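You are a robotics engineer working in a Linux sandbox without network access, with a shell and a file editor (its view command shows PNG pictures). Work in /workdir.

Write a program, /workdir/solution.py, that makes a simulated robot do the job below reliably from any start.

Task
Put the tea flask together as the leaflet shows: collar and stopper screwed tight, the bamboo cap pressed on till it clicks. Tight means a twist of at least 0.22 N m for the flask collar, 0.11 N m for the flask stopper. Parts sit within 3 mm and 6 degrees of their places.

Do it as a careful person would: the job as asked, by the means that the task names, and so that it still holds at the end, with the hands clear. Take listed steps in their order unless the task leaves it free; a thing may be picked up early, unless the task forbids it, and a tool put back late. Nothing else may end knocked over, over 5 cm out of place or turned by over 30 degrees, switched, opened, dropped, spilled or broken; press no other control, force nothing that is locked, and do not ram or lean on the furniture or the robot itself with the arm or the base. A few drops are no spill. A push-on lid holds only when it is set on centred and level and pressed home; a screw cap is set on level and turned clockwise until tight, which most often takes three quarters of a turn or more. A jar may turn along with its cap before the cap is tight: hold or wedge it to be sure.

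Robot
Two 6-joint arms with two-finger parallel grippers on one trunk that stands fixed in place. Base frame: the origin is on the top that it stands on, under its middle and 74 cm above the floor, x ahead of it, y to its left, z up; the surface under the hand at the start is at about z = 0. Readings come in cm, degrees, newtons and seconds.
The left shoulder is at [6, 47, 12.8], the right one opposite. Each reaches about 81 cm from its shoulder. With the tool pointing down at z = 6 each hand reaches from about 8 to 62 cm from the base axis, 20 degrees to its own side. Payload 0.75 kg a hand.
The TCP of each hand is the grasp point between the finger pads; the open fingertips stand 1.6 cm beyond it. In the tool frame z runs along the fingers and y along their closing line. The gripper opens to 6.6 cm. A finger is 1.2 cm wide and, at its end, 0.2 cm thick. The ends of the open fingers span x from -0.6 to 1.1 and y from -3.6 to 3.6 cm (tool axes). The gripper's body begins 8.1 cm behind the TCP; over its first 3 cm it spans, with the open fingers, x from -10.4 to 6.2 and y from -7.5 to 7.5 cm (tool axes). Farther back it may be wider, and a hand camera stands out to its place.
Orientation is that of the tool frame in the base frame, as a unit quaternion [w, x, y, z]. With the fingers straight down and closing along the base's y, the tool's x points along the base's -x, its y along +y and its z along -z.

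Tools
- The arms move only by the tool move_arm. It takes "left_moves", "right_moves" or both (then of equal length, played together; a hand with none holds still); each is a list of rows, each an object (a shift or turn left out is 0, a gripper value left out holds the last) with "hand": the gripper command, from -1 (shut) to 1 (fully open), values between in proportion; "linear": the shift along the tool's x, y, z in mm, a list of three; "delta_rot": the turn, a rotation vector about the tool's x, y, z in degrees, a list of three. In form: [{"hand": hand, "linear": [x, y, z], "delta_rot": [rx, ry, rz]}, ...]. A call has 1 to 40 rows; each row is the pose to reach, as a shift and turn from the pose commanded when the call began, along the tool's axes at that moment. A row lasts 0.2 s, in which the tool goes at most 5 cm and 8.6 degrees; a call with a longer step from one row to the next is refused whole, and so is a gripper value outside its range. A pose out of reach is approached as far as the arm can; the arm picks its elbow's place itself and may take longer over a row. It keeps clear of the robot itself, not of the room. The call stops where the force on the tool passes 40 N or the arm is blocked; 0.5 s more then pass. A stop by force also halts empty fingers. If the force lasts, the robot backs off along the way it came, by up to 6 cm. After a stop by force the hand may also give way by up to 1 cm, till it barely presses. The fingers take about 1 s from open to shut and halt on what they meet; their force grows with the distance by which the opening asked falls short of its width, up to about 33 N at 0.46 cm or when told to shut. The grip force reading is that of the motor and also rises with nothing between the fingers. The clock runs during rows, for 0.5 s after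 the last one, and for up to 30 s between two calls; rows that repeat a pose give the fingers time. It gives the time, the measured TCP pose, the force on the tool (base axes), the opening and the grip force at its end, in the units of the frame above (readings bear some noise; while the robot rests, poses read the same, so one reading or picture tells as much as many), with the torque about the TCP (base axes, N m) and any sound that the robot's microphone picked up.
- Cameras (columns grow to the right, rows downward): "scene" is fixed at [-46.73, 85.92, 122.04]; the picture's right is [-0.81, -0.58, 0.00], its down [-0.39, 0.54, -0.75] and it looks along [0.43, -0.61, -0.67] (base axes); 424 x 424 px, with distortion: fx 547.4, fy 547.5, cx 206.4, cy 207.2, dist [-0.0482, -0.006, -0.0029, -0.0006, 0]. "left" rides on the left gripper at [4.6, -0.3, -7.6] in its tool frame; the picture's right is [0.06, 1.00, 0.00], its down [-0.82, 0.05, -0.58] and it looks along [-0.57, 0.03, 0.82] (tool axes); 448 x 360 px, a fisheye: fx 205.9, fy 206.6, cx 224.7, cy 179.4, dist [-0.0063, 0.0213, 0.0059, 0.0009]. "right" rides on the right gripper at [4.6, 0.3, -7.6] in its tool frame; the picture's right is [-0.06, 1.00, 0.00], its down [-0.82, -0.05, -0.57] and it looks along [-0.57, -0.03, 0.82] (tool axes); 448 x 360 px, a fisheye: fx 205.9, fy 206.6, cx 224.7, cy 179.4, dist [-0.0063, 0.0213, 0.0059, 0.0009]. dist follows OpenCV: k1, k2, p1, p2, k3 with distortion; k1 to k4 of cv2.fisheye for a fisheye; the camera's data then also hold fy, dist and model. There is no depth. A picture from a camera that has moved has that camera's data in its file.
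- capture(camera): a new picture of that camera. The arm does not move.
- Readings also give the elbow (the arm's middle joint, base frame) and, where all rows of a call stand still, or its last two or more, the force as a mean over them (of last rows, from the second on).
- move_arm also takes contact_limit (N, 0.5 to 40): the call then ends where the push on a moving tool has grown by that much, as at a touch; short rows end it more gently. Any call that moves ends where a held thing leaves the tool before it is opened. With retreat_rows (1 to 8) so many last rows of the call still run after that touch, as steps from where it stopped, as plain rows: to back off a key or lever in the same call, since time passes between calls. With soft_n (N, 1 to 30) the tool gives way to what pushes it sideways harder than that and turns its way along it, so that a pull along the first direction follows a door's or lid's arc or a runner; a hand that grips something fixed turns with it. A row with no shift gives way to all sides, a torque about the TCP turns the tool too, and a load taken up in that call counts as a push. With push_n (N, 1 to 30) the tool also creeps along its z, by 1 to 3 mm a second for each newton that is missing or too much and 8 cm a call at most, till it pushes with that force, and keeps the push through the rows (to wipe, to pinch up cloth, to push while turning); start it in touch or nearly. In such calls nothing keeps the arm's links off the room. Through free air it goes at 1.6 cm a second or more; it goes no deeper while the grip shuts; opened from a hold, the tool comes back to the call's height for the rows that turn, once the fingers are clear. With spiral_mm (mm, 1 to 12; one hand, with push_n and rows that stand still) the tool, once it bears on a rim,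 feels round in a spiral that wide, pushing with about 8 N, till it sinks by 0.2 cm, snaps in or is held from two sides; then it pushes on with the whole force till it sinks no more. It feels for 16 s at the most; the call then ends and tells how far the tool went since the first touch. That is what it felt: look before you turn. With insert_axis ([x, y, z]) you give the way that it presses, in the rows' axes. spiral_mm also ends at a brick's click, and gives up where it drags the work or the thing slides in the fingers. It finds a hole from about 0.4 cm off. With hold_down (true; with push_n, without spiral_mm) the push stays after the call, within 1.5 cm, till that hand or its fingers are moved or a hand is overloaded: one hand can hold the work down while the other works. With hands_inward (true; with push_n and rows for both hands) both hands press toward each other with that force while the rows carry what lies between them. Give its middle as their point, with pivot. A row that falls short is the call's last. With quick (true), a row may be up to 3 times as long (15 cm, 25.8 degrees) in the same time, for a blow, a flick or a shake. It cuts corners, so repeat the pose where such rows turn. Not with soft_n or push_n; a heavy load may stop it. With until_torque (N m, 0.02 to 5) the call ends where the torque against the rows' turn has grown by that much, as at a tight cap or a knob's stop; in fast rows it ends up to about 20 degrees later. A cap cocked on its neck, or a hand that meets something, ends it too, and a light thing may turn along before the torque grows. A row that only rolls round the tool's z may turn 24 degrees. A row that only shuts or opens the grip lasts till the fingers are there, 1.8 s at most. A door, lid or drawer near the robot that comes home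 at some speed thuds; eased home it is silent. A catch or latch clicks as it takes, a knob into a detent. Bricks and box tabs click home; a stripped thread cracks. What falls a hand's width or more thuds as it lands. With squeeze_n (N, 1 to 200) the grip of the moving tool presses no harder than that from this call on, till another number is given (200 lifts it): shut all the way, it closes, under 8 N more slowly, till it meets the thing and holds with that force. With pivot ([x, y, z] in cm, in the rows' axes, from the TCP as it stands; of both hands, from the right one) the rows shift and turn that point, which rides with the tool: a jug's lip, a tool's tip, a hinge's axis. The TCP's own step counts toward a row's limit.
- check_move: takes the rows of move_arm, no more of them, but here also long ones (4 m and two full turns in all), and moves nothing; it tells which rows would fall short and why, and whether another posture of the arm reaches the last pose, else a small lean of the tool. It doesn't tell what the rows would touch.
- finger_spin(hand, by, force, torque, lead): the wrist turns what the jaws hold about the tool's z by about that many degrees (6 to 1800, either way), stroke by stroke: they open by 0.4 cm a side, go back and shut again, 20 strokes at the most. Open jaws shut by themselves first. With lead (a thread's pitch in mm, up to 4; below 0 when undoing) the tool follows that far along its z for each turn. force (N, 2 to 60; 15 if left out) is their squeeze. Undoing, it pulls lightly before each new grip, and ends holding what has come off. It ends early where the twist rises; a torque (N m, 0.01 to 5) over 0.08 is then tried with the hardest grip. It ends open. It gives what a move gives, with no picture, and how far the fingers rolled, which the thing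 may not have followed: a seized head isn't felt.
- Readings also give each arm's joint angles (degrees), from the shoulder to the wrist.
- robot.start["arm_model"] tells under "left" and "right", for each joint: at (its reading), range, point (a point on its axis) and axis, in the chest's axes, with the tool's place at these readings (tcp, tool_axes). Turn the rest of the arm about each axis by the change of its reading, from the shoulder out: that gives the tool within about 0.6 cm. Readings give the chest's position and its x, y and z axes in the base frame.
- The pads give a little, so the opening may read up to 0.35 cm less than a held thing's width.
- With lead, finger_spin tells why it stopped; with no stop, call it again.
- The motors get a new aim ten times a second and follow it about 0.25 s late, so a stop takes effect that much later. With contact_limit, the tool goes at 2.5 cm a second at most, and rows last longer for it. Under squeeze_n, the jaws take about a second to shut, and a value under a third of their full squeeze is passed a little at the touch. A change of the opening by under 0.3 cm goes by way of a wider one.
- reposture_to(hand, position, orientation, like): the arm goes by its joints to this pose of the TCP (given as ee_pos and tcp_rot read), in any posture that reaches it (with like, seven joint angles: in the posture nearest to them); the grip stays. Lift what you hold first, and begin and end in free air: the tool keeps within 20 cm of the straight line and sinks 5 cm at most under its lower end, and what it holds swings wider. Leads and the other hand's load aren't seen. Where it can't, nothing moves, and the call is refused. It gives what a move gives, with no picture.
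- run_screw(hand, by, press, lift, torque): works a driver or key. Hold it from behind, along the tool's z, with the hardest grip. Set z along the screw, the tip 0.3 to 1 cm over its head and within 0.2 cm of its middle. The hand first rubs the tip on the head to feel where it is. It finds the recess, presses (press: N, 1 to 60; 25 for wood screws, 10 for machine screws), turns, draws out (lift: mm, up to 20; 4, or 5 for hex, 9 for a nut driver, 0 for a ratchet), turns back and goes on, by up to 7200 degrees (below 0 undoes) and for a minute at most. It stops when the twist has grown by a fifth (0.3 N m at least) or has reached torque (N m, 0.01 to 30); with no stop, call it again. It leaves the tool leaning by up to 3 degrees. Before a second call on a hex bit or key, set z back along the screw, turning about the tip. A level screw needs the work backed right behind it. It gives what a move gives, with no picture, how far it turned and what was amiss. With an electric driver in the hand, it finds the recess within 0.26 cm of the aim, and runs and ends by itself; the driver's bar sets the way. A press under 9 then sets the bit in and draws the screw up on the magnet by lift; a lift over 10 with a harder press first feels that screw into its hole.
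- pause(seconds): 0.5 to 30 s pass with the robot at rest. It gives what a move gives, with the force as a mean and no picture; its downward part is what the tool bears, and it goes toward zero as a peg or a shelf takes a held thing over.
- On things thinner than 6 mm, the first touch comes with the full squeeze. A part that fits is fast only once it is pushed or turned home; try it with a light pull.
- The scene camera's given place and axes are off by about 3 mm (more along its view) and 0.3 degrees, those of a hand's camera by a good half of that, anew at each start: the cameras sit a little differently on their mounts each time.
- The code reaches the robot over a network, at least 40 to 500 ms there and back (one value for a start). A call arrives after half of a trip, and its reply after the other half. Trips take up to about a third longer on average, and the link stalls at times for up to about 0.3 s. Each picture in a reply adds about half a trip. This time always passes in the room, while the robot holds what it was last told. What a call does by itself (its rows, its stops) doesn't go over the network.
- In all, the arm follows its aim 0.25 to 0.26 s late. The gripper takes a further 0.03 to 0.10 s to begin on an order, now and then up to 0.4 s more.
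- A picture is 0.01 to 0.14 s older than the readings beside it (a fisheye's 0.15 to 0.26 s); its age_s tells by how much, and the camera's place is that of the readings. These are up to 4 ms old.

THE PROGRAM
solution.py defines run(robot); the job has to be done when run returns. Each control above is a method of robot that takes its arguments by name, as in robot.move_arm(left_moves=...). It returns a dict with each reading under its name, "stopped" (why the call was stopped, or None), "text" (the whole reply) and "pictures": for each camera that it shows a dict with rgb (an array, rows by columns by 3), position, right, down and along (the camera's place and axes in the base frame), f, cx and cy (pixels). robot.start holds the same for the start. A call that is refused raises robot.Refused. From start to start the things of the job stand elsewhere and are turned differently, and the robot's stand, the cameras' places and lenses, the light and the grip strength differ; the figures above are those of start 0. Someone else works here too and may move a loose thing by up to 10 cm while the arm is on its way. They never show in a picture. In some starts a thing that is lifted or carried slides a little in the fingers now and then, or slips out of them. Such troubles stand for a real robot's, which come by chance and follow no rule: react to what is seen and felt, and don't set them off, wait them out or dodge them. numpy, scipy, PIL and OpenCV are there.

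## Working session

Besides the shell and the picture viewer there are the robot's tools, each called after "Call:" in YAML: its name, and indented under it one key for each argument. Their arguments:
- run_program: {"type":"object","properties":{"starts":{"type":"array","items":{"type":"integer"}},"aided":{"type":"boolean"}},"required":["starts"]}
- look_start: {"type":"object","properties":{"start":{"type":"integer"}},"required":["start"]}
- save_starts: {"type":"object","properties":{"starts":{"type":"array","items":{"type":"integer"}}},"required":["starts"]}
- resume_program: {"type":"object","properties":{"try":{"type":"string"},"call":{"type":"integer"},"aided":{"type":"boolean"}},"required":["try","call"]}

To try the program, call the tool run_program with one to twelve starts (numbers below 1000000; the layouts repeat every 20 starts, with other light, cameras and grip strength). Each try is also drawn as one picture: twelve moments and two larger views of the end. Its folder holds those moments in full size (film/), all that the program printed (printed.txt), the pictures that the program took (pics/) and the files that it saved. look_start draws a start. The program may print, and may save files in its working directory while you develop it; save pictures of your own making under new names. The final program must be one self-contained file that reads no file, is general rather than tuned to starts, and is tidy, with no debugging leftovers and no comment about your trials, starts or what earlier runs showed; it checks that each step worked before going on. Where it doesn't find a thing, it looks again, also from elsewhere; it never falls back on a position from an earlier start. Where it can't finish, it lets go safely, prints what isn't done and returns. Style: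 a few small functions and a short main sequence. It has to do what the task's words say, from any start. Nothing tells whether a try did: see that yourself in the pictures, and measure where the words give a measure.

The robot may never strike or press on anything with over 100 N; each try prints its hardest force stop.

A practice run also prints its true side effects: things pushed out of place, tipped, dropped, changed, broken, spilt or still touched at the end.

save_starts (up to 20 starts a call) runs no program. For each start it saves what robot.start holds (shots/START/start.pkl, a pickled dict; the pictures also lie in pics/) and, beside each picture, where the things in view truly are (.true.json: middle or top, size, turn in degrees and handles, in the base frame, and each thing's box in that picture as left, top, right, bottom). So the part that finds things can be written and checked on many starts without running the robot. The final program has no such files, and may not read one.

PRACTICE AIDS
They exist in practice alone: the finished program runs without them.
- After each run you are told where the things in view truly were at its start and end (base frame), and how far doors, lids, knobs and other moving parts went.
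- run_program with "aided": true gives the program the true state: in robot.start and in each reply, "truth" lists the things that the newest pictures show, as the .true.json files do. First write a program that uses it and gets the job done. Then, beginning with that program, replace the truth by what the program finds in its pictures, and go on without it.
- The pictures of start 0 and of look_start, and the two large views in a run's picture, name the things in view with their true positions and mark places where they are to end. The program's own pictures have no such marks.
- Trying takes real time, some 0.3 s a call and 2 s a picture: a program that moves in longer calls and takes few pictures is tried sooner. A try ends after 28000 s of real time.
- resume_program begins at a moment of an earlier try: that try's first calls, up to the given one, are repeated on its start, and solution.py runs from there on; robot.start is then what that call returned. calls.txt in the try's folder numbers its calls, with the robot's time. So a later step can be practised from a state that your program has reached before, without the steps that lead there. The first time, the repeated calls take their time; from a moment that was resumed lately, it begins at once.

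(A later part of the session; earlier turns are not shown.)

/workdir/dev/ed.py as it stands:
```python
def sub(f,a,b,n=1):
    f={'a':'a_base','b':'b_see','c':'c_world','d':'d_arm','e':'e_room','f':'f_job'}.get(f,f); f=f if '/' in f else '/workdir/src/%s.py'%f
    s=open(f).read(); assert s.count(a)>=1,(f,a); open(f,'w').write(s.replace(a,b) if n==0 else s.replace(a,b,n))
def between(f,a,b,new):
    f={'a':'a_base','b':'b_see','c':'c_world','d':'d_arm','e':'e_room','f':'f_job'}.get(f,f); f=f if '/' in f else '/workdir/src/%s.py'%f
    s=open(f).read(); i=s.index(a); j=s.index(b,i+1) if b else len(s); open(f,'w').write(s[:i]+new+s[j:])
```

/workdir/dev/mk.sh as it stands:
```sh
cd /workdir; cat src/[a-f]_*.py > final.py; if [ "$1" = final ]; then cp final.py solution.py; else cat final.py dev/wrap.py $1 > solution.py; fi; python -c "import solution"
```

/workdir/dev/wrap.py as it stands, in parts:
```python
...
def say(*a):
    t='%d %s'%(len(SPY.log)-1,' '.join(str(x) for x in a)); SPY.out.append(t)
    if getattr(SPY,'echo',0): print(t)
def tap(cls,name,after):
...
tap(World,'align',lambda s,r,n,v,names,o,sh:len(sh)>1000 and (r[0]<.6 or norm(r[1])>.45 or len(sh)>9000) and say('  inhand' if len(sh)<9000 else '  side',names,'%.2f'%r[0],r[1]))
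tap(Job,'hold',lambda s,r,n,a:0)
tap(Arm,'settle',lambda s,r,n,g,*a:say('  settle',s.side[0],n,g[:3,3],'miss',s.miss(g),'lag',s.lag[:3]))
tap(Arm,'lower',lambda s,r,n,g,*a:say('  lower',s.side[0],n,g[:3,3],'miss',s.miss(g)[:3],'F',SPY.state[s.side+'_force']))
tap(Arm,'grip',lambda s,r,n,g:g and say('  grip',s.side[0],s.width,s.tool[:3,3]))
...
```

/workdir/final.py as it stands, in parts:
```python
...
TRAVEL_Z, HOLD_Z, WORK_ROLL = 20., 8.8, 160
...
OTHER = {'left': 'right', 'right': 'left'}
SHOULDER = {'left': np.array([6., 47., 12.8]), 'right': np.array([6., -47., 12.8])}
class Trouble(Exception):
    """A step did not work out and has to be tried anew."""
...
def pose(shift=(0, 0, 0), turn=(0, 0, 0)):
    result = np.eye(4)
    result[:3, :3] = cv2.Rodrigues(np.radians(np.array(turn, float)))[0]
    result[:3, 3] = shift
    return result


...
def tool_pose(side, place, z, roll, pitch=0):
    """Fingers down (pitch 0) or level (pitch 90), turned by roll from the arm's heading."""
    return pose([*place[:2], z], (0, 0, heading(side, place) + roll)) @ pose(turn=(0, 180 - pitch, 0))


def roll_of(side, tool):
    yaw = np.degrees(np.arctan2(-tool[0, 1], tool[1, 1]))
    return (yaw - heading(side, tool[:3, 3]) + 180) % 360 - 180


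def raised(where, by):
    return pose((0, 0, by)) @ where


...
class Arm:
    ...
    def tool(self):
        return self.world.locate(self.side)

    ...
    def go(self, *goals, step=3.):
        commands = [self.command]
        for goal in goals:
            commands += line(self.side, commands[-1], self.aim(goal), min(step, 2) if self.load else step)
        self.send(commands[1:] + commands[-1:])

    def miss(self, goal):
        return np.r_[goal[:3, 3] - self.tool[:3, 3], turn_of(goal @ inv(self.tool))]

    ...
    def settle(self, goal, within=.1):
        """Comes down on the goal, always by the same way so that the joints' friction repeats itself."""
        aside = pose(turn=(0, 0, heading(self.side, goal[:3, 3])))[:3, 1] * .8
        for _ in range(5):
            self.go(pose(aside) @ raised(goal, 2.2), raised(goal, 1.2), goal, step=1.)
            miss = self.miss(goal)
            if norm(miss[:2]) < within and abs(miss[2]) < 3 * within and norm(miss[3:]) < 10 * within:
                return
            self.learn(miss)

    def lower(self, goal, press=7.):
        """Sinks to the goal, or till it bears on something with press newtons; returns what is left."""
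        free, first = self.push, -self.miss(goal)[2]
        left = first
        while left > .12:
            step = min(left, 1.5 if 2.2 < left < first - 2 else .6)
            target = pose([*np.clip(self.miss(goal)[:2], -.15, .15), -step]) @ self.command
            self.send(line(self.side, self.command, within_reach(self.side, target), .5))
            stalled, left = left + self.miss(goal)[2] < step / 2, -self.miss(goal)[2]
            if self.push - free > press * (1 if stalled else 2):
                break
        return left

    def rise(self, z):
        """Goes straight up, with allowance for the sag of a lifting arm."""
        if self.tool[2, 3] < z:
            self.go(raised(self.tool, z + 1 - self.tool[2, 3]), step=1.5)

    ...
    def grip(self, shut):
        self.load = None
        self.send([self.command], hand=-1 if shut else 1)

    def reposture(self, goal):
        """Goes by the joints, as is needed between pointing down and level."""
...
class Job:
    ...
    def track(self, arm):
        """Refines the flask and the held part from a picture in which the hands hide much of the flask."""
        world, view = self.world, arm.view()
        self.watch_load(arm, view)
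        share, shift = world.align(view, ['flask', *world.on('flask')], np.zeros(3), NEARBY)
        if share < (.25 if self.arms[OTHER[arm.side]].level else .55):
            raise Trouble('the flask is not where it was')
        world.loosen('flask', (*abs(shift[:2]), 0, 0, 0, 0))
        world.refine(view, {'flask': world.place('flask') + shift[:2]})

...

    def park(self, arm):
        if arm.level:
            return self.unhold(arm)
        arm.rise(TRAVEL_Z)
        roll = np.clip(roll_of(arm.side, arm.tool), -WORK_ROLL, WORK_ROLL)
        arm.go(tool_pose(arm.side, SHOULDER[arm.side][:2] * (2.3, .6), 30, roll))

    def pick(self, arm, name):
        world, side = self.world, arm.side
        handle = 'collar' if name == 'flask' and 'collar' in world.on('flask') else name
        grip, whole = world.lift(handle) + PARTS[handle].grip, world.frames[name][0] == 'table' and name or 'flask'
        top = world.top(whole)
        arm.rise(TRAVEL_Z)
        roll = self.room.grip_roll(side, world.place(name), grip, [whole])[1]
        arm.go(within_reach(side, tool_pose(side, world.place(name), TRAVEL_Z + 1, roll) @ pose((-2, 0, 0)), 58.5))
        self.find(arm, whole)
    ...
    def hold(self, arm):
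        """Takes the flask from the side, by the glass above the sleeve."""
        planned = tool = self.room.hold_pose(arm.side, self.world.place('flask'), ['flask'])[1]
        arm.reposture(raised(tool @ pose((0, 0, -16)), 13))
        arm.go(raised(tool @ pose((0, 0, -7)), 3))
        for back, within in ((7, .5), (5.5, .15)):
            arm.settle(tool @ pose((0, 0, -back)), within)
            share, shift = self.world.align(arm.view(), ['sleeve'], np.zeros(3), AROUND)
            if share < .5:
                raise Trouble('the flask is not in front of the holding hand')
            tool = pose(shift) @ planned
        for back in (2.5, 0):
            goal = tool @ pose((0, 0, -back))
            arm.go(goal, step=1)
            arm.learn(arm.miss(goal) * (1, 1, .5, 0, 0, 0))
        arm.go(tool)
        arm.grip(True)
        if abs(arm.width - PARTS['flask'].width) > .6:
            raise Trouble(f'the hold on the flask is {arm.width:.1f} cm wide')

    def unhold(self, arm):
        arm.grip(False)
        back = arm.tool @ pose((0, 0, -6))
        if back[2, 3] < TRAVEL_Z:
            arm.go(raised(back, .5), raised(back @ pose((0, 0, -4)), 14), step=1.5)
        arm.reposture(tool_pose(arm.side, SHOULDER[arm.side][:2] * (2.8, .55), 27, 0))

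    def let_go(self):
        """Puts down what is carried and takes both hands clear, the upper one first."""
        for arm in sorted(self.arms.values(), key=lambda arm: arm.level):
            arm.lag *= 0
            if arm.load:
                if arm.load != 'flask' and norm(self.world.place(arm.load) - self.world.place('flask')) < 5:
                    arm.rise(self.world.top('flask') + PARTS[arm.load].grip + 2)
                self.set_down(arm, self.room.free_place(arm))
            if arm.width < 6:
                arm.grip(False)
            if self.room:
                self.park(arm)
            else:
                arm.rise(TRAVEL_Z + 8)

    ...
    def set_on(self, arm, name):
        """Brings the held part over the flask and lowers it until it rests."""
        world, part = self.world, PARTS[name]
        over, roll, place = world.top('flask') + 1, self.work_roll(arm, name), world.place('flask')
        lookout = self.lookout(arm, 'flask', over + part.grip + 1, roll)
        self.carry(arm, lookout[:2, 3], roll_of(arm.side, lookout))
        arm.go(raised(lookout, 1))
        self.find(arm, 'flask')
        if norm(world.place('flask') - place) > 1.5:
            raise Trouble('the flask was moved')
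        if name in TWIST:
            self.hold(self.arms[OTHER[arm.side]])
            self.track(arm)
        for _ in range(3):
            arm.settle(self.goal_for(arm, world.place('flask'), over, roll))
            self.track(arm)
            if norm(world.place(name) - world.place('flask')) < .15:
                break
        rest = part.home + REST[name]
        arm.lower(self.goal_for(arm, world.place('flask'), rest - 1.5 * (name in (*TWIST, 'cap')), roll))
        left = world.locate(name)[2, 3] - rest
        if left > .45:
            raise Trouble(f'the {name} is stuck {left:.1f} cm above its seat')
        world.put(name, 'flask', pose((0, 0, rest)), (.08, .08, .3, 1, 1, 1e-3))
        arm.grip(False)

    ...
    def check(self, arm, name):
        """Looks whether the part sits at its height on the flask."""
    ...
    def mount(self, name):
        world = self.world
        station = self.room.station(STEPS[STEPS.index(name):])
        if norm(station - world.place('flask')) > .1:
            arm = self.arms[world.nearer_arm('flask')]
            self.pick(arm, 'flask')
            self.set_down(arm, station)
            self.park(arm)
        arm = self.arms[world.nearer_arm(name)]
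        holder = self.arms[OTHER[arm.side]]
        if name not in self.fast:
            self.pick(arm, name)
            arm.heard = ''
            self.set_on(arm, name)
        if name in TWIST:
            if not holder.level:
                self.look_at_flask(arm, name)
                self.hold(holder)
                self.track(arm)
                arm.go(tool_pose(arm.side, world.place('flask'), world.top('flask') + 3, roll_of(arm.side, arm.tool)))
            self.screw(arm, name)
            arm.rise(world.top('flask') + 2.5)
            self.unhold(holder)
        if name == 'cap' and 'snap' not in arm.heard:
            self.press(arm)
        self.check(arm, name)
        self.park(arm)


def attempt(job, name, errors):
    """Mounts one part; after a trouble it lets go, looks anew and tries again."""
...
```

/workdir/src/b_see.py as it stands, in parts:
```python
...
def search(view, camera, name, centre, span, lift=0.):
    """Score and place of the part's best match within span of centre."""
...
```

```bash
cd /workdir/dev; python - <<'E'
from ed import *
sub('f',"""            if share < .5:
                raise Trouble('the flask is not in front""","""            if share < .45:
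                raise Trouble('the flask is not in front""")
sub('f',"""        if share < (.25 if self.arms[OTHER[arm.side]].level else .55):
            raise Trouble('the flask is not where it was')
""","""        if share < .6:
            if not self.arms[OTHER[arm.side]].level:
                raise Trouble('the flask is not where it was')
            shift *= 0
""")
between('f',"    def unhold","    def let_go","""    def unhold(self, arm):
        arm.grip(False)
        back = arm.tool @ pose((0, 0, -6))
        arm.go(raised(back, .5), raised(back @ pose((0, 0, -6)), 14), step=1.5)

""")
between('f',"    def park","    def pick","""    def park(self, arm):
        place = SHOULDER[arm.side][:2] * (2.3, .6)
        if arm.level:
            if arm.tool[2, 3] < TRAVEL_Z - 2:
                self.unhold(arm)
            return arm.reposture(tool_pose(arm.side, place * (1.2, .92), 27, 0))
        arm.rise(TRAVEL_Z)
        arm.go(tool_pose(arm.side, place, 30, np.clip(roll_of(arm.side, arm.tool), -WORK_ROLL, WORK_ROLL)))

""")
sub('f',"""        self.check(arm, name)
        self.park(arm)
""","""        self.check(arm, name)
        self.park(arm)
        if holder.level:
            self.park(holder)
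""")
sub('f',"        if left > .45:","        if left > (3 if name == 'sleeve' else .45):")
sub('d',"""            target = pose([*np.clip(self.miss(goal)[:2], -.15, .15), -step]) @ self.command
""","""            miss = self.miss(goal)
            target = pose([*np.clip(miss[:2], -.15, .15), -step]) @ self.command
            target[:3, :3] = pose(turn=np.clip(.6 * miss[3:], -.4, .4))[:3, :3] @ target[:3, :3]
""")
W='/workdir/dev/wrap.py'
sub(W,"tap(Job,'hold',lambda s,r,n,a:0)","tap(Arm,'learn',lambda s,r,n,m:say('      learn',m))")
sub(W,"'miss',s.miss(g)[:3],'F'","'miss',s.miss(g),'F'")
E
sh mk.sh; cat > res.py <<'E'
"""summary of a batch"""
import sys,glob,re
for d in sorted(glob.glob('/workdir/runs/%s_*'%sys.argv[1]),key=lambda d:int(d.split('start')[1])):
    T=open(d+'/trace.txt').read().split('\n'); tw=[]
    for i,l in enumerate(T):
        if ' SCREW' in l:
            m=[x for x in T[:i] if ' spin ' in x][-1]; tw.append(re.search(r'M (\S+)',m).group(1))
    ch=[re.findall(r'%s(?:\[.*?\])? ?t(\S+) z(\S+)'%l.split("'")[1][:3],T[i-1]) for i,l in enumerate(T) if ' CHECK' in l]
    print(d.split('start')[1],'twist',tw,'check',' '.join(c[0][1] if c else '?' for c in ch),'snap' if any('snap' in l for l in T) else 'NOSNAP','press' if any('PRESS' in l for l in T) else '',[l[:60] for l in T if 'TROUBLE' in l or 'REFUSED' in l or 'crack' in l or 'thud' in l or 'Traceback' in l])
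E
python res.py 017; python res.py 018 | cut -c1-110
```

```text
0 twist ['0.46', '0.46'] check 1.18 6.99 10.73 12.73 12.32 snap press []
3 twist ['0.46', '0.31'] check 1.13 7.02 10.66 12.67 12.32 snap press []
5 twist ['0.60', '0.39'] check 1.12 6.92 10.81 12.90 12.42 snap press ['169 TROUBLE in set_on the flask is not where it was', '226 TROUBLE in set_on the flask is not where it was']
6 twist ['0.58', '0.34'] check 1.14 6.85 10.67 12.68 12.38 snap press []
7 twist ['0.51', '0.47'] check 1.18 6.87 10.77 12.73 12.27 snap press []
8 twist ['0.54', '0.54'] check 1.18 6.99 10.80 12.69 12.33 snap  ['245 TROUBLE in pick the stopper was moved']
9 twist [] check 1.21 7.07 NOSNAP  ['151 TROUBLE in settle the collar left the fingers', "152 !! {'heard': 'thud, thud'}", '186 TROUBLE in survey the collar is nowhere to be seen stand', '216 TROUBLE in survey the collar is nowhere to be seen stand', '246 TROUBLE in survey the collar is nowhere to be seen stand', '276 TROUBLE in survey the collar is nowhere to be seen stand']
10 twist ['0.41', '0.35'] check 1.13 6.98 10.76 12.74 12.35 snap press ['92 TROUBLE in pick the basket is not where it was']
5 twist [] check 1.16 6.94 NOSNAP  ['164 TROUBLE in hold the flask is not in front of the holding', '214 TROUB
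11 twist ['0.40', '0.36'] check 1.17 6.94 10.80 12.74 12.31 snap press []
12 twist ['0.54', '0.44', '0.38'] check 1.21 6.86 10.75 12.76 12.38 snap press ['326 REFUSED reposture_to it f
13 twist ['0.45', '0.41'] check 1.13 6.85 10.59 12.69 12.36 snap press ['50 TROUBLE in pick the sleeve was mov
14 twist ['0.55', '0.48'] check 1.18 7.08 10.71 12.77 12.47 snap  ['52 TROUBLE in pick the sleeve was moved', 
15 twist ['0.55', '0.33'] check 1.18 7.03 10.65 12.63 12.28 snap  []
16 twist ['0.46', '0.44'] check 1.14 6.89 10.66 12.67 12.39 snap  []
17 twist ['0.43', '0.36'] check 1.14 6.83 10.61 12.64 12.21 snap press []
18 twist ['0.50', '0.40'] check 1.14 6.91 10.76 12.68 12.31 snap  ['158 TROUBLE in set_on the flask is not whe
19 twist [] check 1.16 6.91 NOSNAP  ['156 TROUBLE in set_on the flask is not where it was', '221 TROUBLE in se
23 twist ['0.49', '0.52'] check 1.16 7.07 10.79 12.71 12.38 snap  ['158 TROUBLE in set_on the flask is not whe
29 twist [] check 1.23 6.97 NOSNAP  ['76 TROUBLE in set_on the sleeve is stuck 2.1 cm above its se', '186 TROU
```

Call:
run_program:
  starts: [25,29,39,33,34,38,41,42]

```text
start 25: the program ran to its end; ended at 617 s after 389 calls; force stops 0; side effects: none; picture: runs/019_start25/film.png
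truly, at the start (base frame, cm): glass flask middle [11.3, -10.9, 6.0], turned 118.0 degrees; grip sleeve middle [4.0, 13.5, 2.8], turned 136.0 degrees; leaf basket middle [16.6, 22.5, 2.7], turned 48.0 degrees; flask collar middle [22.1, 16.1, 1.5], turned -125.0 degrees; flask stopper middle [31.4, 17.9, 1.2], turned 148.0 degrees; bamboo flask cap middle [14.3, 9.8, 1.7], turned 173.0 degrees; tea flask leaflet middle [42.5, -3.1, 13.3], turned -126.0 degrees; dark wedge middle [54.5, 45.8, 1.9], turned -145.0 degrees; long mould wall middle [64.0, 42.8, 3.6], turned -138.0 degrees; press block middle [53.0, 55.9, 3.1], turned -141.0 degrees
truly, at the end (base frame, cm): glass flask middle [18.2, -3.0, 6.0], turned 109.0 degrees; grip sleeve middle [18.2, -2.9, 3.8], turned 153.0 degrees; leaf basket middle [18.3, -2.9, 9.5], turned 33.0 degrees; flask collar middle [18.2, -3.0, 12.2], turned -120.0 degrees; bamboo flask cap middle [18.2, -3.0, 14.2], turned 180.0 degrees; tea flask leaflet middle [42.5, -3.1, 13.3], turned -126.0 degrees
real 519

start 29: the program ran to its end; ended at 530 s after 368 calls; force stops 0; side effects: none; picture: runs/019_start29/film.png
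truly, at the start (base frame, cm): glass flask middle [7.9, -14.6, 6.0], turned 47.0 degrees; grip sleeve middle [20.5, -9.6, 2.8], turned -49.0 degrees; leaf basket middle [34.1, -6.6, 2.7], turned 1.0 degrees; flask collar middle [18.1, 12.4, 1.5], turned 82.0 degrees; flask stopper middle [19.6, 1.5, 1.2], turned 58.0 degrees; bamboo flask cap middle [32.7, 13.6, 1.7], turned -1.0 degrees; long mould wall middle [40.0, 50.5, 3.6], turned -93.0 degrees; dark wedge middle [31.1, 46.0, 1.9], turned -100.0 degrees; short mould wall middle [32.0, 55.0, 1.8], turned -10.0 degrees; press block middle [23.0, 52.0, 3.1], turned -96.0 degrees; brick mould leaflet middle [59.3, 71.0, 13.3], turned -90.0 degrees; iron mould bed middle [31.0, 71.0, 1.9], turned -90.0 degrees; steel lock bar middle [42.5, 73.0, 0.5], turned -2.0 degrees
truly, at the end (base frame, cm): glass flask middle [28.1, 0.7, 6.0], turned 26.0 degrees; grip sleeve middle [28.1, 0.8, 3.8], turned -105.0 degrees; leaf basket middle [28.1, 0.7, 9.5], turned 76.0 degrees; flask collar middle [28.1, 0.7, 12.2], turned 79.0 degrees; bamboo flask cap middle [28.1, 0.7, 14.2], turned -14.0 degrees; dark wedge middle [31.1, 46.0, 1.9], turned -100.0 degrees; press block middle [23.0, 52.0, 3.1], turned -96.0 degrees; short mould wall middle [32.0, 55.0, 1.8], turned -10.0 degrees; long mould wall middle [40.0, 50.5, 3.6], turned -93.0 degrees
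real 467

start 39: the program ran to its end; ended at 729 s after 418 calls; force stops 0; side effects: none; picture: runs/019_start39/film.png
truly, at the start (base frame, cm): glass flask middle [36.2, -0.6, 6.0], turned 79.0 degrees; grip sleeve middle [34.4, 16.1, 2.8], turned -72.0 degrees; leaf basket middle [10.9, 11.5, 2.7], turned 167.0 degrees; flask collar middle [33.8, 27.2, 1.5], turned -125.0 degrees; flask stopper middle [13.0, -21.1, 1.2], turned -116.0 degrees; bamboo flask cap middle [25.5, -11.9, 1.7], turned 167.0 degrees; tea flask leaflet middle [54.7, -1.7, 13.3], turned -87.0 degrees; dark wedge middle [31.2, 46.0, 1.9], turned -100.0 degrees
truly, at the end (base frame, cm): glass flask middle [25.4, -0.6, 6.0], turned 84.0 degrees; grip sleeve middle [25.4, -0.6, 3.8], turned -98.0 degrees; leaf basket middle [25.3, -0.5, 9.5], turned 166.0 degrees; flask collar middle [25.4, -0.6, 12.2], turned 174.0 degrees; bamboo flask cap middle [25.4, -0.6, 14.2], turned -10.0 degrees; press block middle [23.0, 52.0, 3.1], turned -96.0 degrees; long mould wall middle [40.0, 50.5, 3.6], turned -93.0 degrees
Mounting the basket: the basket was moved
real 571

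start 33: the program ran to its end; ended at 581 s after 389 calls; force stops 0; side effects: none; picture: runs/019_start33/film.png
truly, at the start (base frame, cm): glass flask middle [17.3, 15.8, 6.0], turned 47.0 degrees; grip sleeve middle [18.9, -7.8, 2.8], turned -17.0 degrees; leaf basket middle [22.0, 1.9, 2.7], turned -163.0 degrees; flask collar middle [29.7, 2.5, 1.5], turned -83.0 degrees; flask stopper middle [32.3, -17.4, 1.2], turned 65.0 degrees; bamboo flask cap middle [28.1, 12.2, 1.7], turned 107.0 degrees; dark wedge middle [26.2, 51.0, 1.9], turned -100.0 degrees; long mould wall middle [35.0, 55.5, 3.6], turned -93.0 degrees; tea flask leaflet middle [51.8, -5.1, 13.3], turned -89.0 degrees; press block middle [18.0, 57.0, 3.1], turned -96.0 degrees; short mould wall middle [27.0, 60.0, 1.8], turned -10.0 degrees
truly, at the end (base frame, cm): glass flask middle [17.0, 2.5, 6.0], turned 40.0 degrees; grip sleeve middle [16.9, 2.5, 3.8], turned 58.0 degrees; leaf basket middle [16.9, 2.5, 9.5], turned 67.0 degrees; flask collar middle [17.0, 2.5, 12.2], turned -53.0 degrees; bamboo flask cap middle [17.0, 2.5, 14.2], turned 88.0 degrees; dark wedge middle [26.2, 51.0, 1.9], turned -100.0 degrees; press block middle [18.0, 57.0, 3.1], turned -96.0 degrees; long mould wall middle [35.0, 55.5, 3.6], turned -93.0 degrees; short mould wall middle [27.0, 60.0, 1.8], turned -10.0 degrees
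real 468

start 34: the program ran to its end; ended at 638 s after 406 calls; force stops 0; side effects: none; picture: runs/019_start34/film.png
truly, at the start (base frame, cm): glass flask middle [17.0, -6.0, 6.0], turned 112.0 degrees; grip sleeve middle [28.9, 7.4, 2.8], turned 154.0 degrees; leaf basket middle [35.6, -3.5, 2.7], turned -88.0 degrees; flask collar middle [24.7, 30.9, 1.5], turned 108.0 degrees; flask stopper middle [30.6, -21.1, 1.2], turned 35.0 degrees; bamboo flask cap middle [14.2, 7.4, 1.7], turned 166.0 degrees; tea flask leaflet middle [54.8, 1.5, 13.3], turned -84.0 degrees
truly, at the end (base frame, cm): glass flask middle [22.7, -1.3, 6.0], turned 109.0 degrees; grip sleeve middle [22.6, -1.3, 3.8], turned -138.0 degrees; flask collar middle [22.7, -1.3, 12.2], turned 71.0 degrees; bamboo flask cap middle [22.7, -1.3, 14.2], turned 173.0 degrees; dark wedge middle [31.2, 51.0, 1.9], turned -100.0 degrees; press block middle [23.0, 57.0, 3.1], turned -96.0 degrees
Mounting the basket: the basket was moved
real 523

start 38: the program ran to its end; ended at 597 s after 394 calls; force stops 0; side effects: none; picture: runs/019_start38/film.png
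truly, at the start (base frame, cm): glass flask middle [30.6, -10.5, 6.0], turned -88.0 degrees; grip sleeve middle [12.3, 16.8, 2.8], turned 176.0 degrees; leaf basket middle [23.6, 10.4, 2.7], turned 47.0 degrees; flask collar middle [21.0, -3.4, 1.5], turned 82.0 degrees; flask stopper middle [16.2, -15.2, 1.2], turned -126.0 degrees; bamboo flask cap middle [21.6, 29.5, 1.7], turned 93.0 degrees; tea flask leaflet middle [50.8, -4.8, 13.3], turned -79.0 degrees; dark wedge middle [26.2, 41.0, 1.9], turned -100.0 degrees; long mould wall middle [35.0, 45.5, 3.6], turned -93.0 degrees
truly, at the end (base frame, cm): glass flask middle [29.4, 0.2, 6.0], turned -77.0 degrees; grip sleeve middle [29.4, 0.3, 3.8], turned 177.0 degrees; leaf basket middle [29.4, 0.2, 9.5], turned 70.0 degrees; flask collar middle [29.4, 0.2, 12.2], turned -148.0 degrees; bamboo flask cap middle [29.4, 0.2, 14.2], turned 81.0 degrees; dark wedge middle [26.2, 41.0, 1.9], turned -100.0 degrees; press block middle [18.0, 47.0, 3.1], turned -96.0 degrees; short mould wall middle [27.0, 50.0, 1.8], turned -10.0 degrees; long mould wall middle [35.0, 45.5, 3.6], turned -93.0 degrees
real 484

start 41: the program ran to its end; ended at 584 s after 391 calls; force stops 0; side effects: none; picture: runs/019_start41/film.png
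truly, at the start (base frame, cm): glass flask middle [19.3, -14.1, 6.0], turned -177.0 degrees; grip sleeve middle [24.1, -4.1, 2.8], turned 118.0 degrees; leaf basket middle [31.7, -27.6, 2.7], turned 70.0 degrees; flask collar middle [13.1, 16.9, 1.5], turned -177.0 degrees; flask stopper middle [15.5, -6.0, 1.2], turned 22.0 degrees; bamboo flask cap middle [33.3, 13.0, 1.7], turned 157.0 degrees; dark wedge middle [31.2, 46.0, 1.9], turned -100.0 degrees; long mould wall middle [40.0, 50.5, 3.6], turned -93.0 degrees; press block middle [23.0, 52.0, 3.1], turned -96.0 degrees; short mould wall middle [32.0, 55.0, 1.8], turned -10.0 degrees; iron mould bed middle [31.0, 71.0, 1.9], turned -90.0 degrees; steel lock bar middle [42.5, 73.0, 0.5], turned -2.0 degrees; brick mould leaflet middle [59.4, 71.0, 13.3], turned -90.0 degrees
truly, at the end (base frame, cm): glass flask middle [19.5, 3.2, 6.0], turned -168.0 degrees; grip sleeve middle [19.5, 3.2, 3.8], turned -157.0 degrees; flask collar middle [19.5, 3.2, 12.2], turned 180.0 degrees; bamboo flask cap middle [19.5, 3.2, 14.2], turned 138.0 degrees; dark wedge middle [31.2, 46.0, 1.9], turned -100.0 degrees; press block middle [23.0, 52.0, 3.1], turned -96.0 degrees; short mould wall middle [32.0, 55.0, 1.8], turned -10.0 degrees; long mould wall middle [40.0, 50.5, 3.6], turned -93.0 degrees
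Mounting the basket: the basket was moved
real 491

start 42: the program ran to its end; ended at 734 s after 473 calls; force stops 1, the hardest at 42 N; side effects: none; picture: runs/019_start42/film.png
truly, at the start (base frame, cm): glass flask middle [23.8, 8.4, 6.0], turned 57.0 degrees; grip sleeve middle [7.0, 15.4, 2.8], turned 31.0 degrees; leaf basket middle [35.6, -3.9, 2.7], turned -149.0 degrees; flask collar middle [40.0, 22.9, 1.5], turned -157.0 degrees; flask stopper middle [23.1, -17.1, 1.2], turned -137.0 degrees; bamboo flask cap middle [26.2, -4.1, 1.7], turned 166.0 degrees; tea flask leaflet middle [56.0, -6.2, 13.3], turned -94.0 degrees; dark wedge middle [31.2, 46.0, 1.9], turned -100.0 degrees
truly, at the end (base frame, cm): glass flask middle [18.6, 3.1, 6.0], turned 54.0 degrees; grip sleeve middle [18.6, 3.2, 3.8], turned 93.0 degrees; leaf basket middle [18.6, 3.1, 9.5], turned -128.0 degrees; flask collar middle [18.6, 3.1, 12.2], turned 172.0 degrees; bamboo flask cap middle [18.6, 3.1, 14.2], turned 43.0 degrees; dark wedge middle [31.2, 46.0, 1.9], turned -100.0 degrees; long mould wall middle [40.0, 50.5, 3.6], turned -93.0 degrees
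Mounting the sleeve: the flask left the fingers
Mounting the collar: the collar is not where it was
real 571
```

```bash
cd /workdir/dev; python res.py 019 | cut -c1-200; grep -B9 -A3 "passed its limit" ../runs/019_start42/trace.txt | head -30 | cut -c1-170;  grep -B5 -A1 "left the tool" ../runs/019_start42/trace.txt | cut -c1-170; sed -n '/PICK ..collar/,/SET_ON ..collar/p' ../runs/019_start34/trace.txt | cut -c1-130;  sed -n '/PICK ..cap/,/MOUNT ..cap/p' ../runs/019_start34/trace.txt | cut -c1-130
```

```text
25 twist ['0.62', '0.50'] check 1.09 6.93 10.71 12.69 12.32 snap  []
29 twist ['0.47', '0.45'] check 1.25 7.02 10.69 12.72 12.35 snap  []
33 twist ['0.48', '0.28'] check 1.16 6.99 10.63 12.67 12.37 snap  []
34 twist ['0.40', '0.35'] check 1.15 6.97 10.61 12.71 12.33 snap press ['92 TROUBLE in pick the basket was moved']
38 twist ['0.52', '0.45'] check 1.14 6.91 10.59 12.53 12.28 snap press []
39 twist ['0.46', '0.52'] check 1.11 6.93 10.72 12.72 12.35 snap press ['97 TROUBLE in pick the basket was moved']
41 twist ['0.51', '0.33'] check 1.17 6.81 10.74 12.71 12.35 snap  ['94 TROUBLE in pick the basket was moved']
42 twist ['0.57', '0.32'] check 1.10 6.87 10.56 12.69 12.23 snap  ['57 TROUBLE in settle the flask left the fingers', '206 TROUBLE in pick the collar is not where it was']
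42   settle l 1 [23.36  8.4  14.42] miss [ 0.   -0.07 -0.32  0.46  0.28  0.42] lag [-0.05  0.01  0.51]
43   see l [143] fla[23.4  8.4]
50   lower l 7 [23.36  8.4  10.  ] miss [-0.01 -0.02 -0.03 -0.04  0.12 -0.15] F [1.3, -0.8, 4.4]
51   grip l 5.07 [23.37  8.39  9.99]
51 PICK ['flask'] 17 calls t=107
51   route [[23.4, 8.4, 12.0], [20.7, 5.7, 12.0], [18.0, 3.0, 12.0]]
54       learn [-0.38  0.17 -1.31  1.57  0.6  -0.36]
55       learn [-0.24  0.15 -0.75  1.25  0.25  0.29]
56       learn [ 0.09  0.15 -0.76  0.69  0.17  0.54]
57 !! {'stopped': 'stopped in row 7 (left hand): the force on the tool passed its limit at 42 N (the readings are from after the stop); the commanded pose is now the meas
57 TROUBLE in settle the flask left the fingers
61 LET_GO [] 4 calls t=126
75   see l [144, 62, 66, 65, 37] fla[17.8  5.2] col[39.1 23.2] sto[ 23.1 -17.3] cap[25.9 -4.1] sle[ 6.3 15. ]
169 PICK ['collar'] 16 calls t=298
169   route [[25.3, 30.7, 10.3], [27.4, 16.8, 10.3], [29.5, 2.8, 10.3]]
173   see l [53, 96, 38, 39] sle t0.2 z1.21 bas t0.1 z6.98 cap[14.2  7.4] col t1.7 z13.88
176   settle r 1 [20.05 -8.14  8.8 ] miss [ 0.27  0.37  0.66  1.2  -0.57  0.01] lag [0. 0. 0.]
177   side ['sleeve'] 0.96 [ 0.3   0.07 -0.  ]
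178       learn [-0.04  0.35  0.53  1.15 -0.33  0.04]
179       learn [ 0.08 -0.16 -0.11  0.06  0.12  0.06]
180   settle r 3 [20.86 -6.66  8.8 ] miss [ 0.05 -0.09 -0.07 -0.39 -0.12  0.11] lag [0.04 0.18 0.42]
181   side ['sleeve'] 0.98 [0.45 0.37 0.15]
182       learn [ 0.05  0.2   0.01 -0.    0.    0.  ]
183       learn [-0.04  0.03  0.05 -0.   -0.    0.  ]
185   grip r 4.76 [22.8  -1.1   8.82]
185 HOLD [] 12 calls t=326
186   see l [30, 96, 39] sle t0.2 z1.21 bas t0.2 z6.98 col t1.7 z14.03
187       learn [ 0.05 -0.17  0.97 -0.89 -0.69  0.27]
188       learn [-0.14  0.2  -0.11 -0.09  0.26 -0.32]
189       learn [-0.01  0.03  0.64 -0.65  0.03  0.29]
190       learn [ 0.12 -0.    0.39 -0.25 -0.22 -0.36]
191       learn [-0.1  -0.05 -0.07 -0.16 -0.29  0.32]
191   settle l 5 [22.35 -1.58 15.31] miss [-0.1  -0.05 -0.07 -0.16 -0.29  0.32] lag [-0.15 -0.05  1.78]
192   see l [29, 39] sle t0.2 z1.21 col t0.5 z13.01
198   lower l 6 [22.35 -1.55 12.31] miss [-0.03 -0.09 -1.22  0.84  0.3  -0.18] F [2.5, -3.2, 12.9]
199 SET_ON ['collar'] 30 calls t=348
372 PICK ['cap'] 14 calls t=587
372   route [[14.4, 7.3, 10.4], [15.2, 5.2, 10.4], [15.9, 3.2, 10.4]]
376   see l [50, 46, 46, 39] sle t0.1 z1.22 col t0.2 z10.74 sto t0.2 z12.78 cap t1.7 z16.35
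377       learn [-0.16  0.2   0.67 -0.13 -0.28  0.5 ]
378       learn [ 0.2  -0.13  1.   -1.38 -0.39 -0.56]
379       learn [-0.07  0.3  -0.14  0.18  0.03  0.07]
380       learn [-0.14 -0.18  0.26  0.02  0.03  0.01]
381       learn [ 0.05  0.07 -0.91  0.75  0.27  0.08]
381   settle l 5 [22.76 -1.33 18.35] miss [ 0.05  0.07 -0.91  0.75  0.27  0.08] lag [-0.15  0.12  1.02]
382   see l [45, 26, 37] sle t0.1 z1.22 col t0.2 z10.74 cap t1.0 z16.84
389   lower l 7 [22.77 -1.38 13.56] miss [-0.01  0.05 -1.37  0.47  0.18 -0.23] F [3.0, -9.4, 12.6]
390 SET_ON ['cap'] 18 calls t=615
392   grip l 0.0 [22.61 -1.23 19.73]
393       learn [ 0.06 -0.15  0.18 -0.26 -0.04  0.12]
394   settle l 2 [22.85 -1.44 18.24] miss [-0.04  0.1   0.03 -0.1  -0.05 -0.26] lag [-0.09 -0.03  1.19]
396   lower l 2 [22.85 -1.44 14.94] miss [-0.02 -0.02 -2.67  1.04  0.42 -0.29] F [5.0, -13.4, 11.5]
399 !! {'heard': 'snap'}
401 PRESS [] 11 calls t=631
403   see l [49, 14, 65] sle t0.0 z1.23 col t0.3 z10.74 cap t0.1 z12.33
403 CHECK ['cap'] 2 calls t=633
404 MOUNT ['cap'] 46 calls t=636
```

```bash
cd /workdir; ls; wc -l src/*; cat src/a_base.py src/d_arm.py
```

```text
dev
final.py
pics
runs
shots
solution.py
src
start0
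  113 src/a_base.py
  172 src/b_see.py
  132 src/c_world.py
  163 src/d_arm.py
  111 src/e_room.py
  372 src/f_job.py
 1063 total
"""Puts the tea flask together: sleeve, basket, collar, stopper and cap, in the leaflet's order.

Lengths are in cm and angles in degrees; poses are 4 x 4 matrices in the base frame. The motors
misread the hands by some degrees, so every picture refines the arms' calibration together with
the parts' poses, and all goals are given as true poses.
"""
from collections import namedtuple

import cv2
import numpy as np
from numpy.linalg import inv, norm
from scipy import ndimage
from scipy.spatial.transform import Rotation

# tubes: (inner radius, outer radius, bottom, top); hull: radius and height of the lower and upper
# outline; contrast: RGB weights that make the part brighter than the table; grip: height of the
# TCP over the part's bottom; width: opening when gripped; home: its bottom's height on the flask.
Part = namedtuple('Part', 'tubes hull contrast grip width home')
PARTS = {
    'flask': Part([(0, 2.89, .7, .85), (1.87, 2.22, 11.8, 11.92)], (2.9, .7, 2.9, .9),
                  (1, 0, 0), 10., 5.1, 0.),
    'sleeve': Part([(2.75, 2.93, .04, 5.46)], (2.95, 0, 2.95, 5.5),
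                   (-.5, 1, -.5), 4.8, 5.75, 1.),
    'basket': Part([(0, 1.8, 0, 5.1), (1.67, 2.25, 5.1, 5.18)], (2.25, 5.2, 2.25, 5.2),
                   (1, 0, -.6), 5.2, 3.9, 6.8),
    'collar': Part([(0, 2.72, .16, 1.65), (0, 2.33, 1.65, 2.9)], (2.72, .2, 2.5, 2.4),
                   (-.33, -.33, -.33), 2.3, 5.35, 10.85),
    'stopper': Part([(0, 1.42, 0, 1.), (0, 1.69, 1., 2.25)], (1.6, .7, 1.69, 2.2),
                    (.6, -.5, -.5), 3., 3.2, 12.7),
    'cap': Part([(0, 2.74, .24, 3.29)], (2.74, .2, 2.74, 3.3),
                (1, 0, -1), 2.5, 5.4, 12.5),
}
STEPS = ['sleeve', 'basket', 'collar', 'stopper', 'cap']
REST = {'sleeve': .3, 'basket': 2.2, 'collar': .55, 'stopper': .4, 'cap': .15}  # let go this far above home
TWIST = {'collar': .38, 'stopper': .26}  # N m to be read at the wrist, its own friction included
THREAD = {'collar': 720, 'stopper': 540}  # about how far each turns till it is tight
TRAVEL_Z, HOLD_Z, WORK_ROLL = 20., 8.8, 160
SURE, TRIES = .7, 5  # match score that leaves no doubt; attempts for each part
SURVEY = [[(20, 20, 62), (27, 12, -31), (30, 20, -131)], [(14, 14, 150), (34, 24, 0), (22, 32, 100)]]  # x, y, roll
OTHER = {'left': 'right', 'right': 'left'}
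SHOULDER = {'left': np.array([6., 47., 12.8]), 'right': np.array([6., -47., 12.8])}


class Trouble(Exception):
    """A step did not work out and has to be tried anew."""


# ---------------------------------------------------------------- geometry

def pose(shift=(0, 0, 0), turn=(0, 0, 0)):
    result = np.eye(4)
    result[:3, :3] = cv2.Rodrigues(np.radians(np.array(turn, float)))[0]
    result[:3, 3] = shift
    return result


def turn_of(matrix):
    return np.degrees(Rotation.from_matrix(matrix[:3, :3]).as_rotvec())


def apply(matrix, points):
    return points @ matrix[:3, :3].T + matrix[:3, 3]


def ramp(value, zero, one):
    return np.clip((value - zero) / (one - zero), 0, 1)


def grid(xs, ys):
    return np.stack(np.meshgrid(xs, ys, indexing='ij'), -1)


def box(*axes):
    """All points of a lattice, given the (first, last, step) of each axis."""
    return np.stack(np.meshgrid(*(np.arange(a, b + 1e-6, step) for a, b, step in axes)), -1).reshape(-1, len(axes))


def camera_pose(picture):
    result = pose(picture['position'])
    axes = np.array([picture[key] for key in ('right', 'down', 'along')]).T
    result[:3, :3] = Rotation.from_matrix(axes).as_matrix()
    return result


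def height(name):
    return PARTS[name].tubes[-1][3]


def radius(name):
    return max(tube[1] for tube in PARTS[name].tubes)


def joint_axes(model, angles):
    """Direction of, and a point on, each joint's axis at these joint angles."""
    chain, axes = np.eye(4), []
    for axis, point, at, angle in zip(model['axis'], model['point'], model['at'], angles):
        if any(axis):
            axis, point = np.array(axis), np.array(point) + [0, 0, SHOULDER['left'][2]]
            axes.append((chain[:3, :3] @ axis, apply(chain, point)))
            chain = chain @ swing(axis, point, angle - at)
    return axes


def swing(axis, point, angle):
    result = pose(turn=axis * angle)
    result[:3, 3] = point - result[:3, :3] @ point
    return result


def slack(axes, offsets):
    """What takes a hand from where it is read to where it is, given the joints' offsets."""
    return np.linalg.multi_dot([swing(*axis, offset) for axis, offset in zip(axes, offsets)])


# ---------------------------------------------------------------- arms

def heading(side, place):
    """Direction from a shoulder to a place."""
    x, y = np.asarray(place[:2]) - SHOULDER[side][:2]
    return np.degrees(np.arctan2(y, x))


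def stretch(side, place):
    return norm(np.asarray(place)[..., :2] - SHOULDER[side][:2], axis=-1)


def tool_pose(side, place, z, roll, pitch=0):
    """Fingers down (pitch 0) or level (pitch 90), turned by roll from the arm's heading."""
    return pose([*place[:2], z], (0, 0, heading(side, place) + roll)) @ pose(turn=(0, 180 - pitch, 0))


def roll_of(side, tool):
    yaw = np.degrees(np.arctan2(-tool[0, 1], tool[1, 1]))
    return (yaw - heading(side, tool[:3, 3]) + 180) % 360 - 180


def raised(where, by):
    return pose((0, 0, by)) @ where


def within_reach(side, tool, reach=59.6):
    """The pose, drawn toward the shoulder as far as the arm's length demands."""
    wrist = apply(tool, np.array([0, 0, -20.])) - SHOULDER[side]
    keep = min(1, np.sqrt(max(reach ** 2 - wrist[2] ** 2, 100)) / norm(wrist[:2]))
    return pose([*(wrist[:2] * (keep - 1)), 0]) @ tool


def line(side, start, end, step):
    """Poses from start to end; a hand that points down turns the way that its wrist allows."""
    yaws = [heading(side, tool[:3, 3]) + roll_of(side, tool) for tool in (start, end)]
    spin = np.array([0, 0, (yaws[0] - yaws[1]) * (start[2, 2] < -.7)])
    rest, shift = turn_of(inv(start @ pose(turn=spin)) @ end), end[:3, 3] - start[:3, 3]
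    count = int(max(norm(shift) / step, (norm(spin) + norm(rest)) / 8)) + 1
    return [pose(shift * f) @ start @ pose(turn=spin * f) @ pose(turn=rest * f)
            for f in np.arange(1, count + 1) / count]


class Arm:
    """One arm: its readings, the pose it was last told, and moves to true poses."""

    def __init__(self, robot, side):
        self.robot, self.side, self.world = robot, side, None
        self.lag, self.load, self.heard = np.zeros(6), None, ''
        self.update(robot.start)
        self.command = self.read

    def update(self, reply):
        self.read = pose(reply[self.side + '_ee_pos'])
        self.read[:3, :3] = Rotation.from_quat(np.roll(reply[self.side + '_tcp_rot'], -1)).as_matrix()
        self.axes = joint_axes(self.robot.start['arm_model'][self.side], reply[self.side + '_joint angles'])
        self.width = reply[self.side + '_gripper_width']
        self.push = reply[self.side + '_force'][2]
        self.twist = reply[self.side + '_wrist_torque'][2]

    def note(self, reply):
        """Takes in the reply to a move of this arm; the other one creeps meanwhile."""
        for arm in self.world.arms.values():
            arm.update(reply)
        self.heard += str(reply.get('heard') or '')
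        if reply.get('stopped') or any('out of reach' in key for key in reply):
            self.command = self.read
        if self.load and (self.width < PARTS[self.load].width - 1.5 or 'left the tool' in reply['text']):
            name, self.load = self.load, None
            raise Trouble(f'the {name} left the fingers')
        if reply.get('stopped'):
            raise Trouble(reply['stopped'])

    @property
    def tool(self):
        return self.world.locate(self.side)

    @property
    def level(self):
        return self.read[2, 2] > -.7

    def view(self):
        return View(self, self.robot.capture(camera=self.side)['pictures'][self.side])

    def send(self, commands, **row):
        for first in range(0, len(commands), 40):
            batch = commands[first:first + 40]
            steps = [inv(self.command) @ command for command in batch]
            rows = [dict(row, linear=(10 * step[:3, 3]).round(3).tolist(), delta_rot=turn_of(step).round(3).tolist())
                    for step in steps]
            reply = self.robot.move_arm(**{self.side + '_moves': rows})
            self.command = batch[-1]
            self.note(reply)

    def aim(self, goal):
        """The command that brings the tool to this true pose."""
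        command = self.read @ inv(self.tool) @ goal
        command[:3, :3] = pose(turn=self.lag[3:])[:3, :3] @ command[:3, :3]
        return within_reach(self.side, pose(self.lag[:3]) @ command)

    def go(self, *goals, step=3.):
        commands = [self.command]
        for goal in goals:
            commands += line(self.side, commands[-1], self.aim(goal), min(step, 2) if self.load else step)
        self.send(commands[1:] + commands[-1:])

    def miss(self, goal):
        return np.r_[goal[:3, 3] - self.tool[:3, 3], turn_of(goal @ inv(self.tool))]

    def learn(self, miss):
        self.lag = np.clip(self.lag + miss, -np.array([2, 2, 3, 4, 4, 4]), [2, 2, 3, 4, 4, 4])

    def settle(self, goal, within=.1):
        """Comes down on the goal, always by the same way so that the joints' friction repeats itself."""
        aside = pose(turn=(0, 0, heading(self.side, goal[:3, 3])))[:3, 1] * .8
        for _ in range(5):
            self.go(pose(aside) @ raised(goal, 2.2), raised(goal, 1.2), goal, step=1.)
            miss = self.miss(goal)
            if norm(miss[:2]) < within and abs(miss[2]) < 3 * within and norm(miss[3:]) < 10 * within:
                return
            self.learn(miss)

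    def lower(self, goal, press=7.):
        """Sinks to the goal, or till it bears on something with press newtons; returns what is left."""
        free, first = self.push, -self.miss(goal)[2]
        left = first
        while left > .12:
            step = min(left, 1.5 if 2.2 < left < first - 2 else .6)
            miss = self.miss(goal)
            target = pose([*np.clip(miss[:2], -.15, .15), -step]) @ self.command
            target[:3, :3] = pose(turn=np.clip(.6 * miss[3:], -.4, .4))[:3, :3] @ target[:3, :3]
            self.send(line(self.side, self.command, within_reach(self.side, target), .5))
            stalled, left = left + self.miss(goal)[2] < step / 2, -self.miss(goal)[2]
            if self.push - free > press * (1 if stalled else 2):
                break
        return left

    def rise(self, z):
        """Goes straight up, with allowance for the sag of a lifting arm."""
        if self.tool[2, 3] < z:
            self.go(raised(self.tool, z + 1 - self.tool[2, 3]), step=1.5)

    def spin(self, angle):
        """Rolls about the tool's z; above zero is clockwise for a hand that points down."""
        count = int(abs(angle) / 20) + 1
        self.send([self.command @ pose(turn=(0, 0, angle * (i + 1) / count)) for i in range(count)])

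    def grip(self, shut):
        self.load = None
        self.send([self.command], hand=-1 if shut else 1)

    def reposture(self, goal):
        """Goes by the joints, as is needed between pointing down and level."""
        goal, level = within_reach(self.side, goal), goal[2, 2] > -.7
        roll = 0 if level else roll_of(self.side, goal) * (1 if self.side == 'left' else -1)
        like = [abs(heading(self.side, goal[:3, 3])), -10, 0, 130 if level else 100, 0, -45 if level else 90, roll]
        orientation = np.roll(Rotation.from_matrix(goal[:3, :3]).as_quat(), 1)
        reply = self.robot.reposture_to(hand=self.side, position=goal[:3, 3].tolist(),
                                        orientation=orientation.tolist(), like=[float(q) for q in like])
        self.command, self.lag = goal, np.zeros(6)
        self.note(reply)
```

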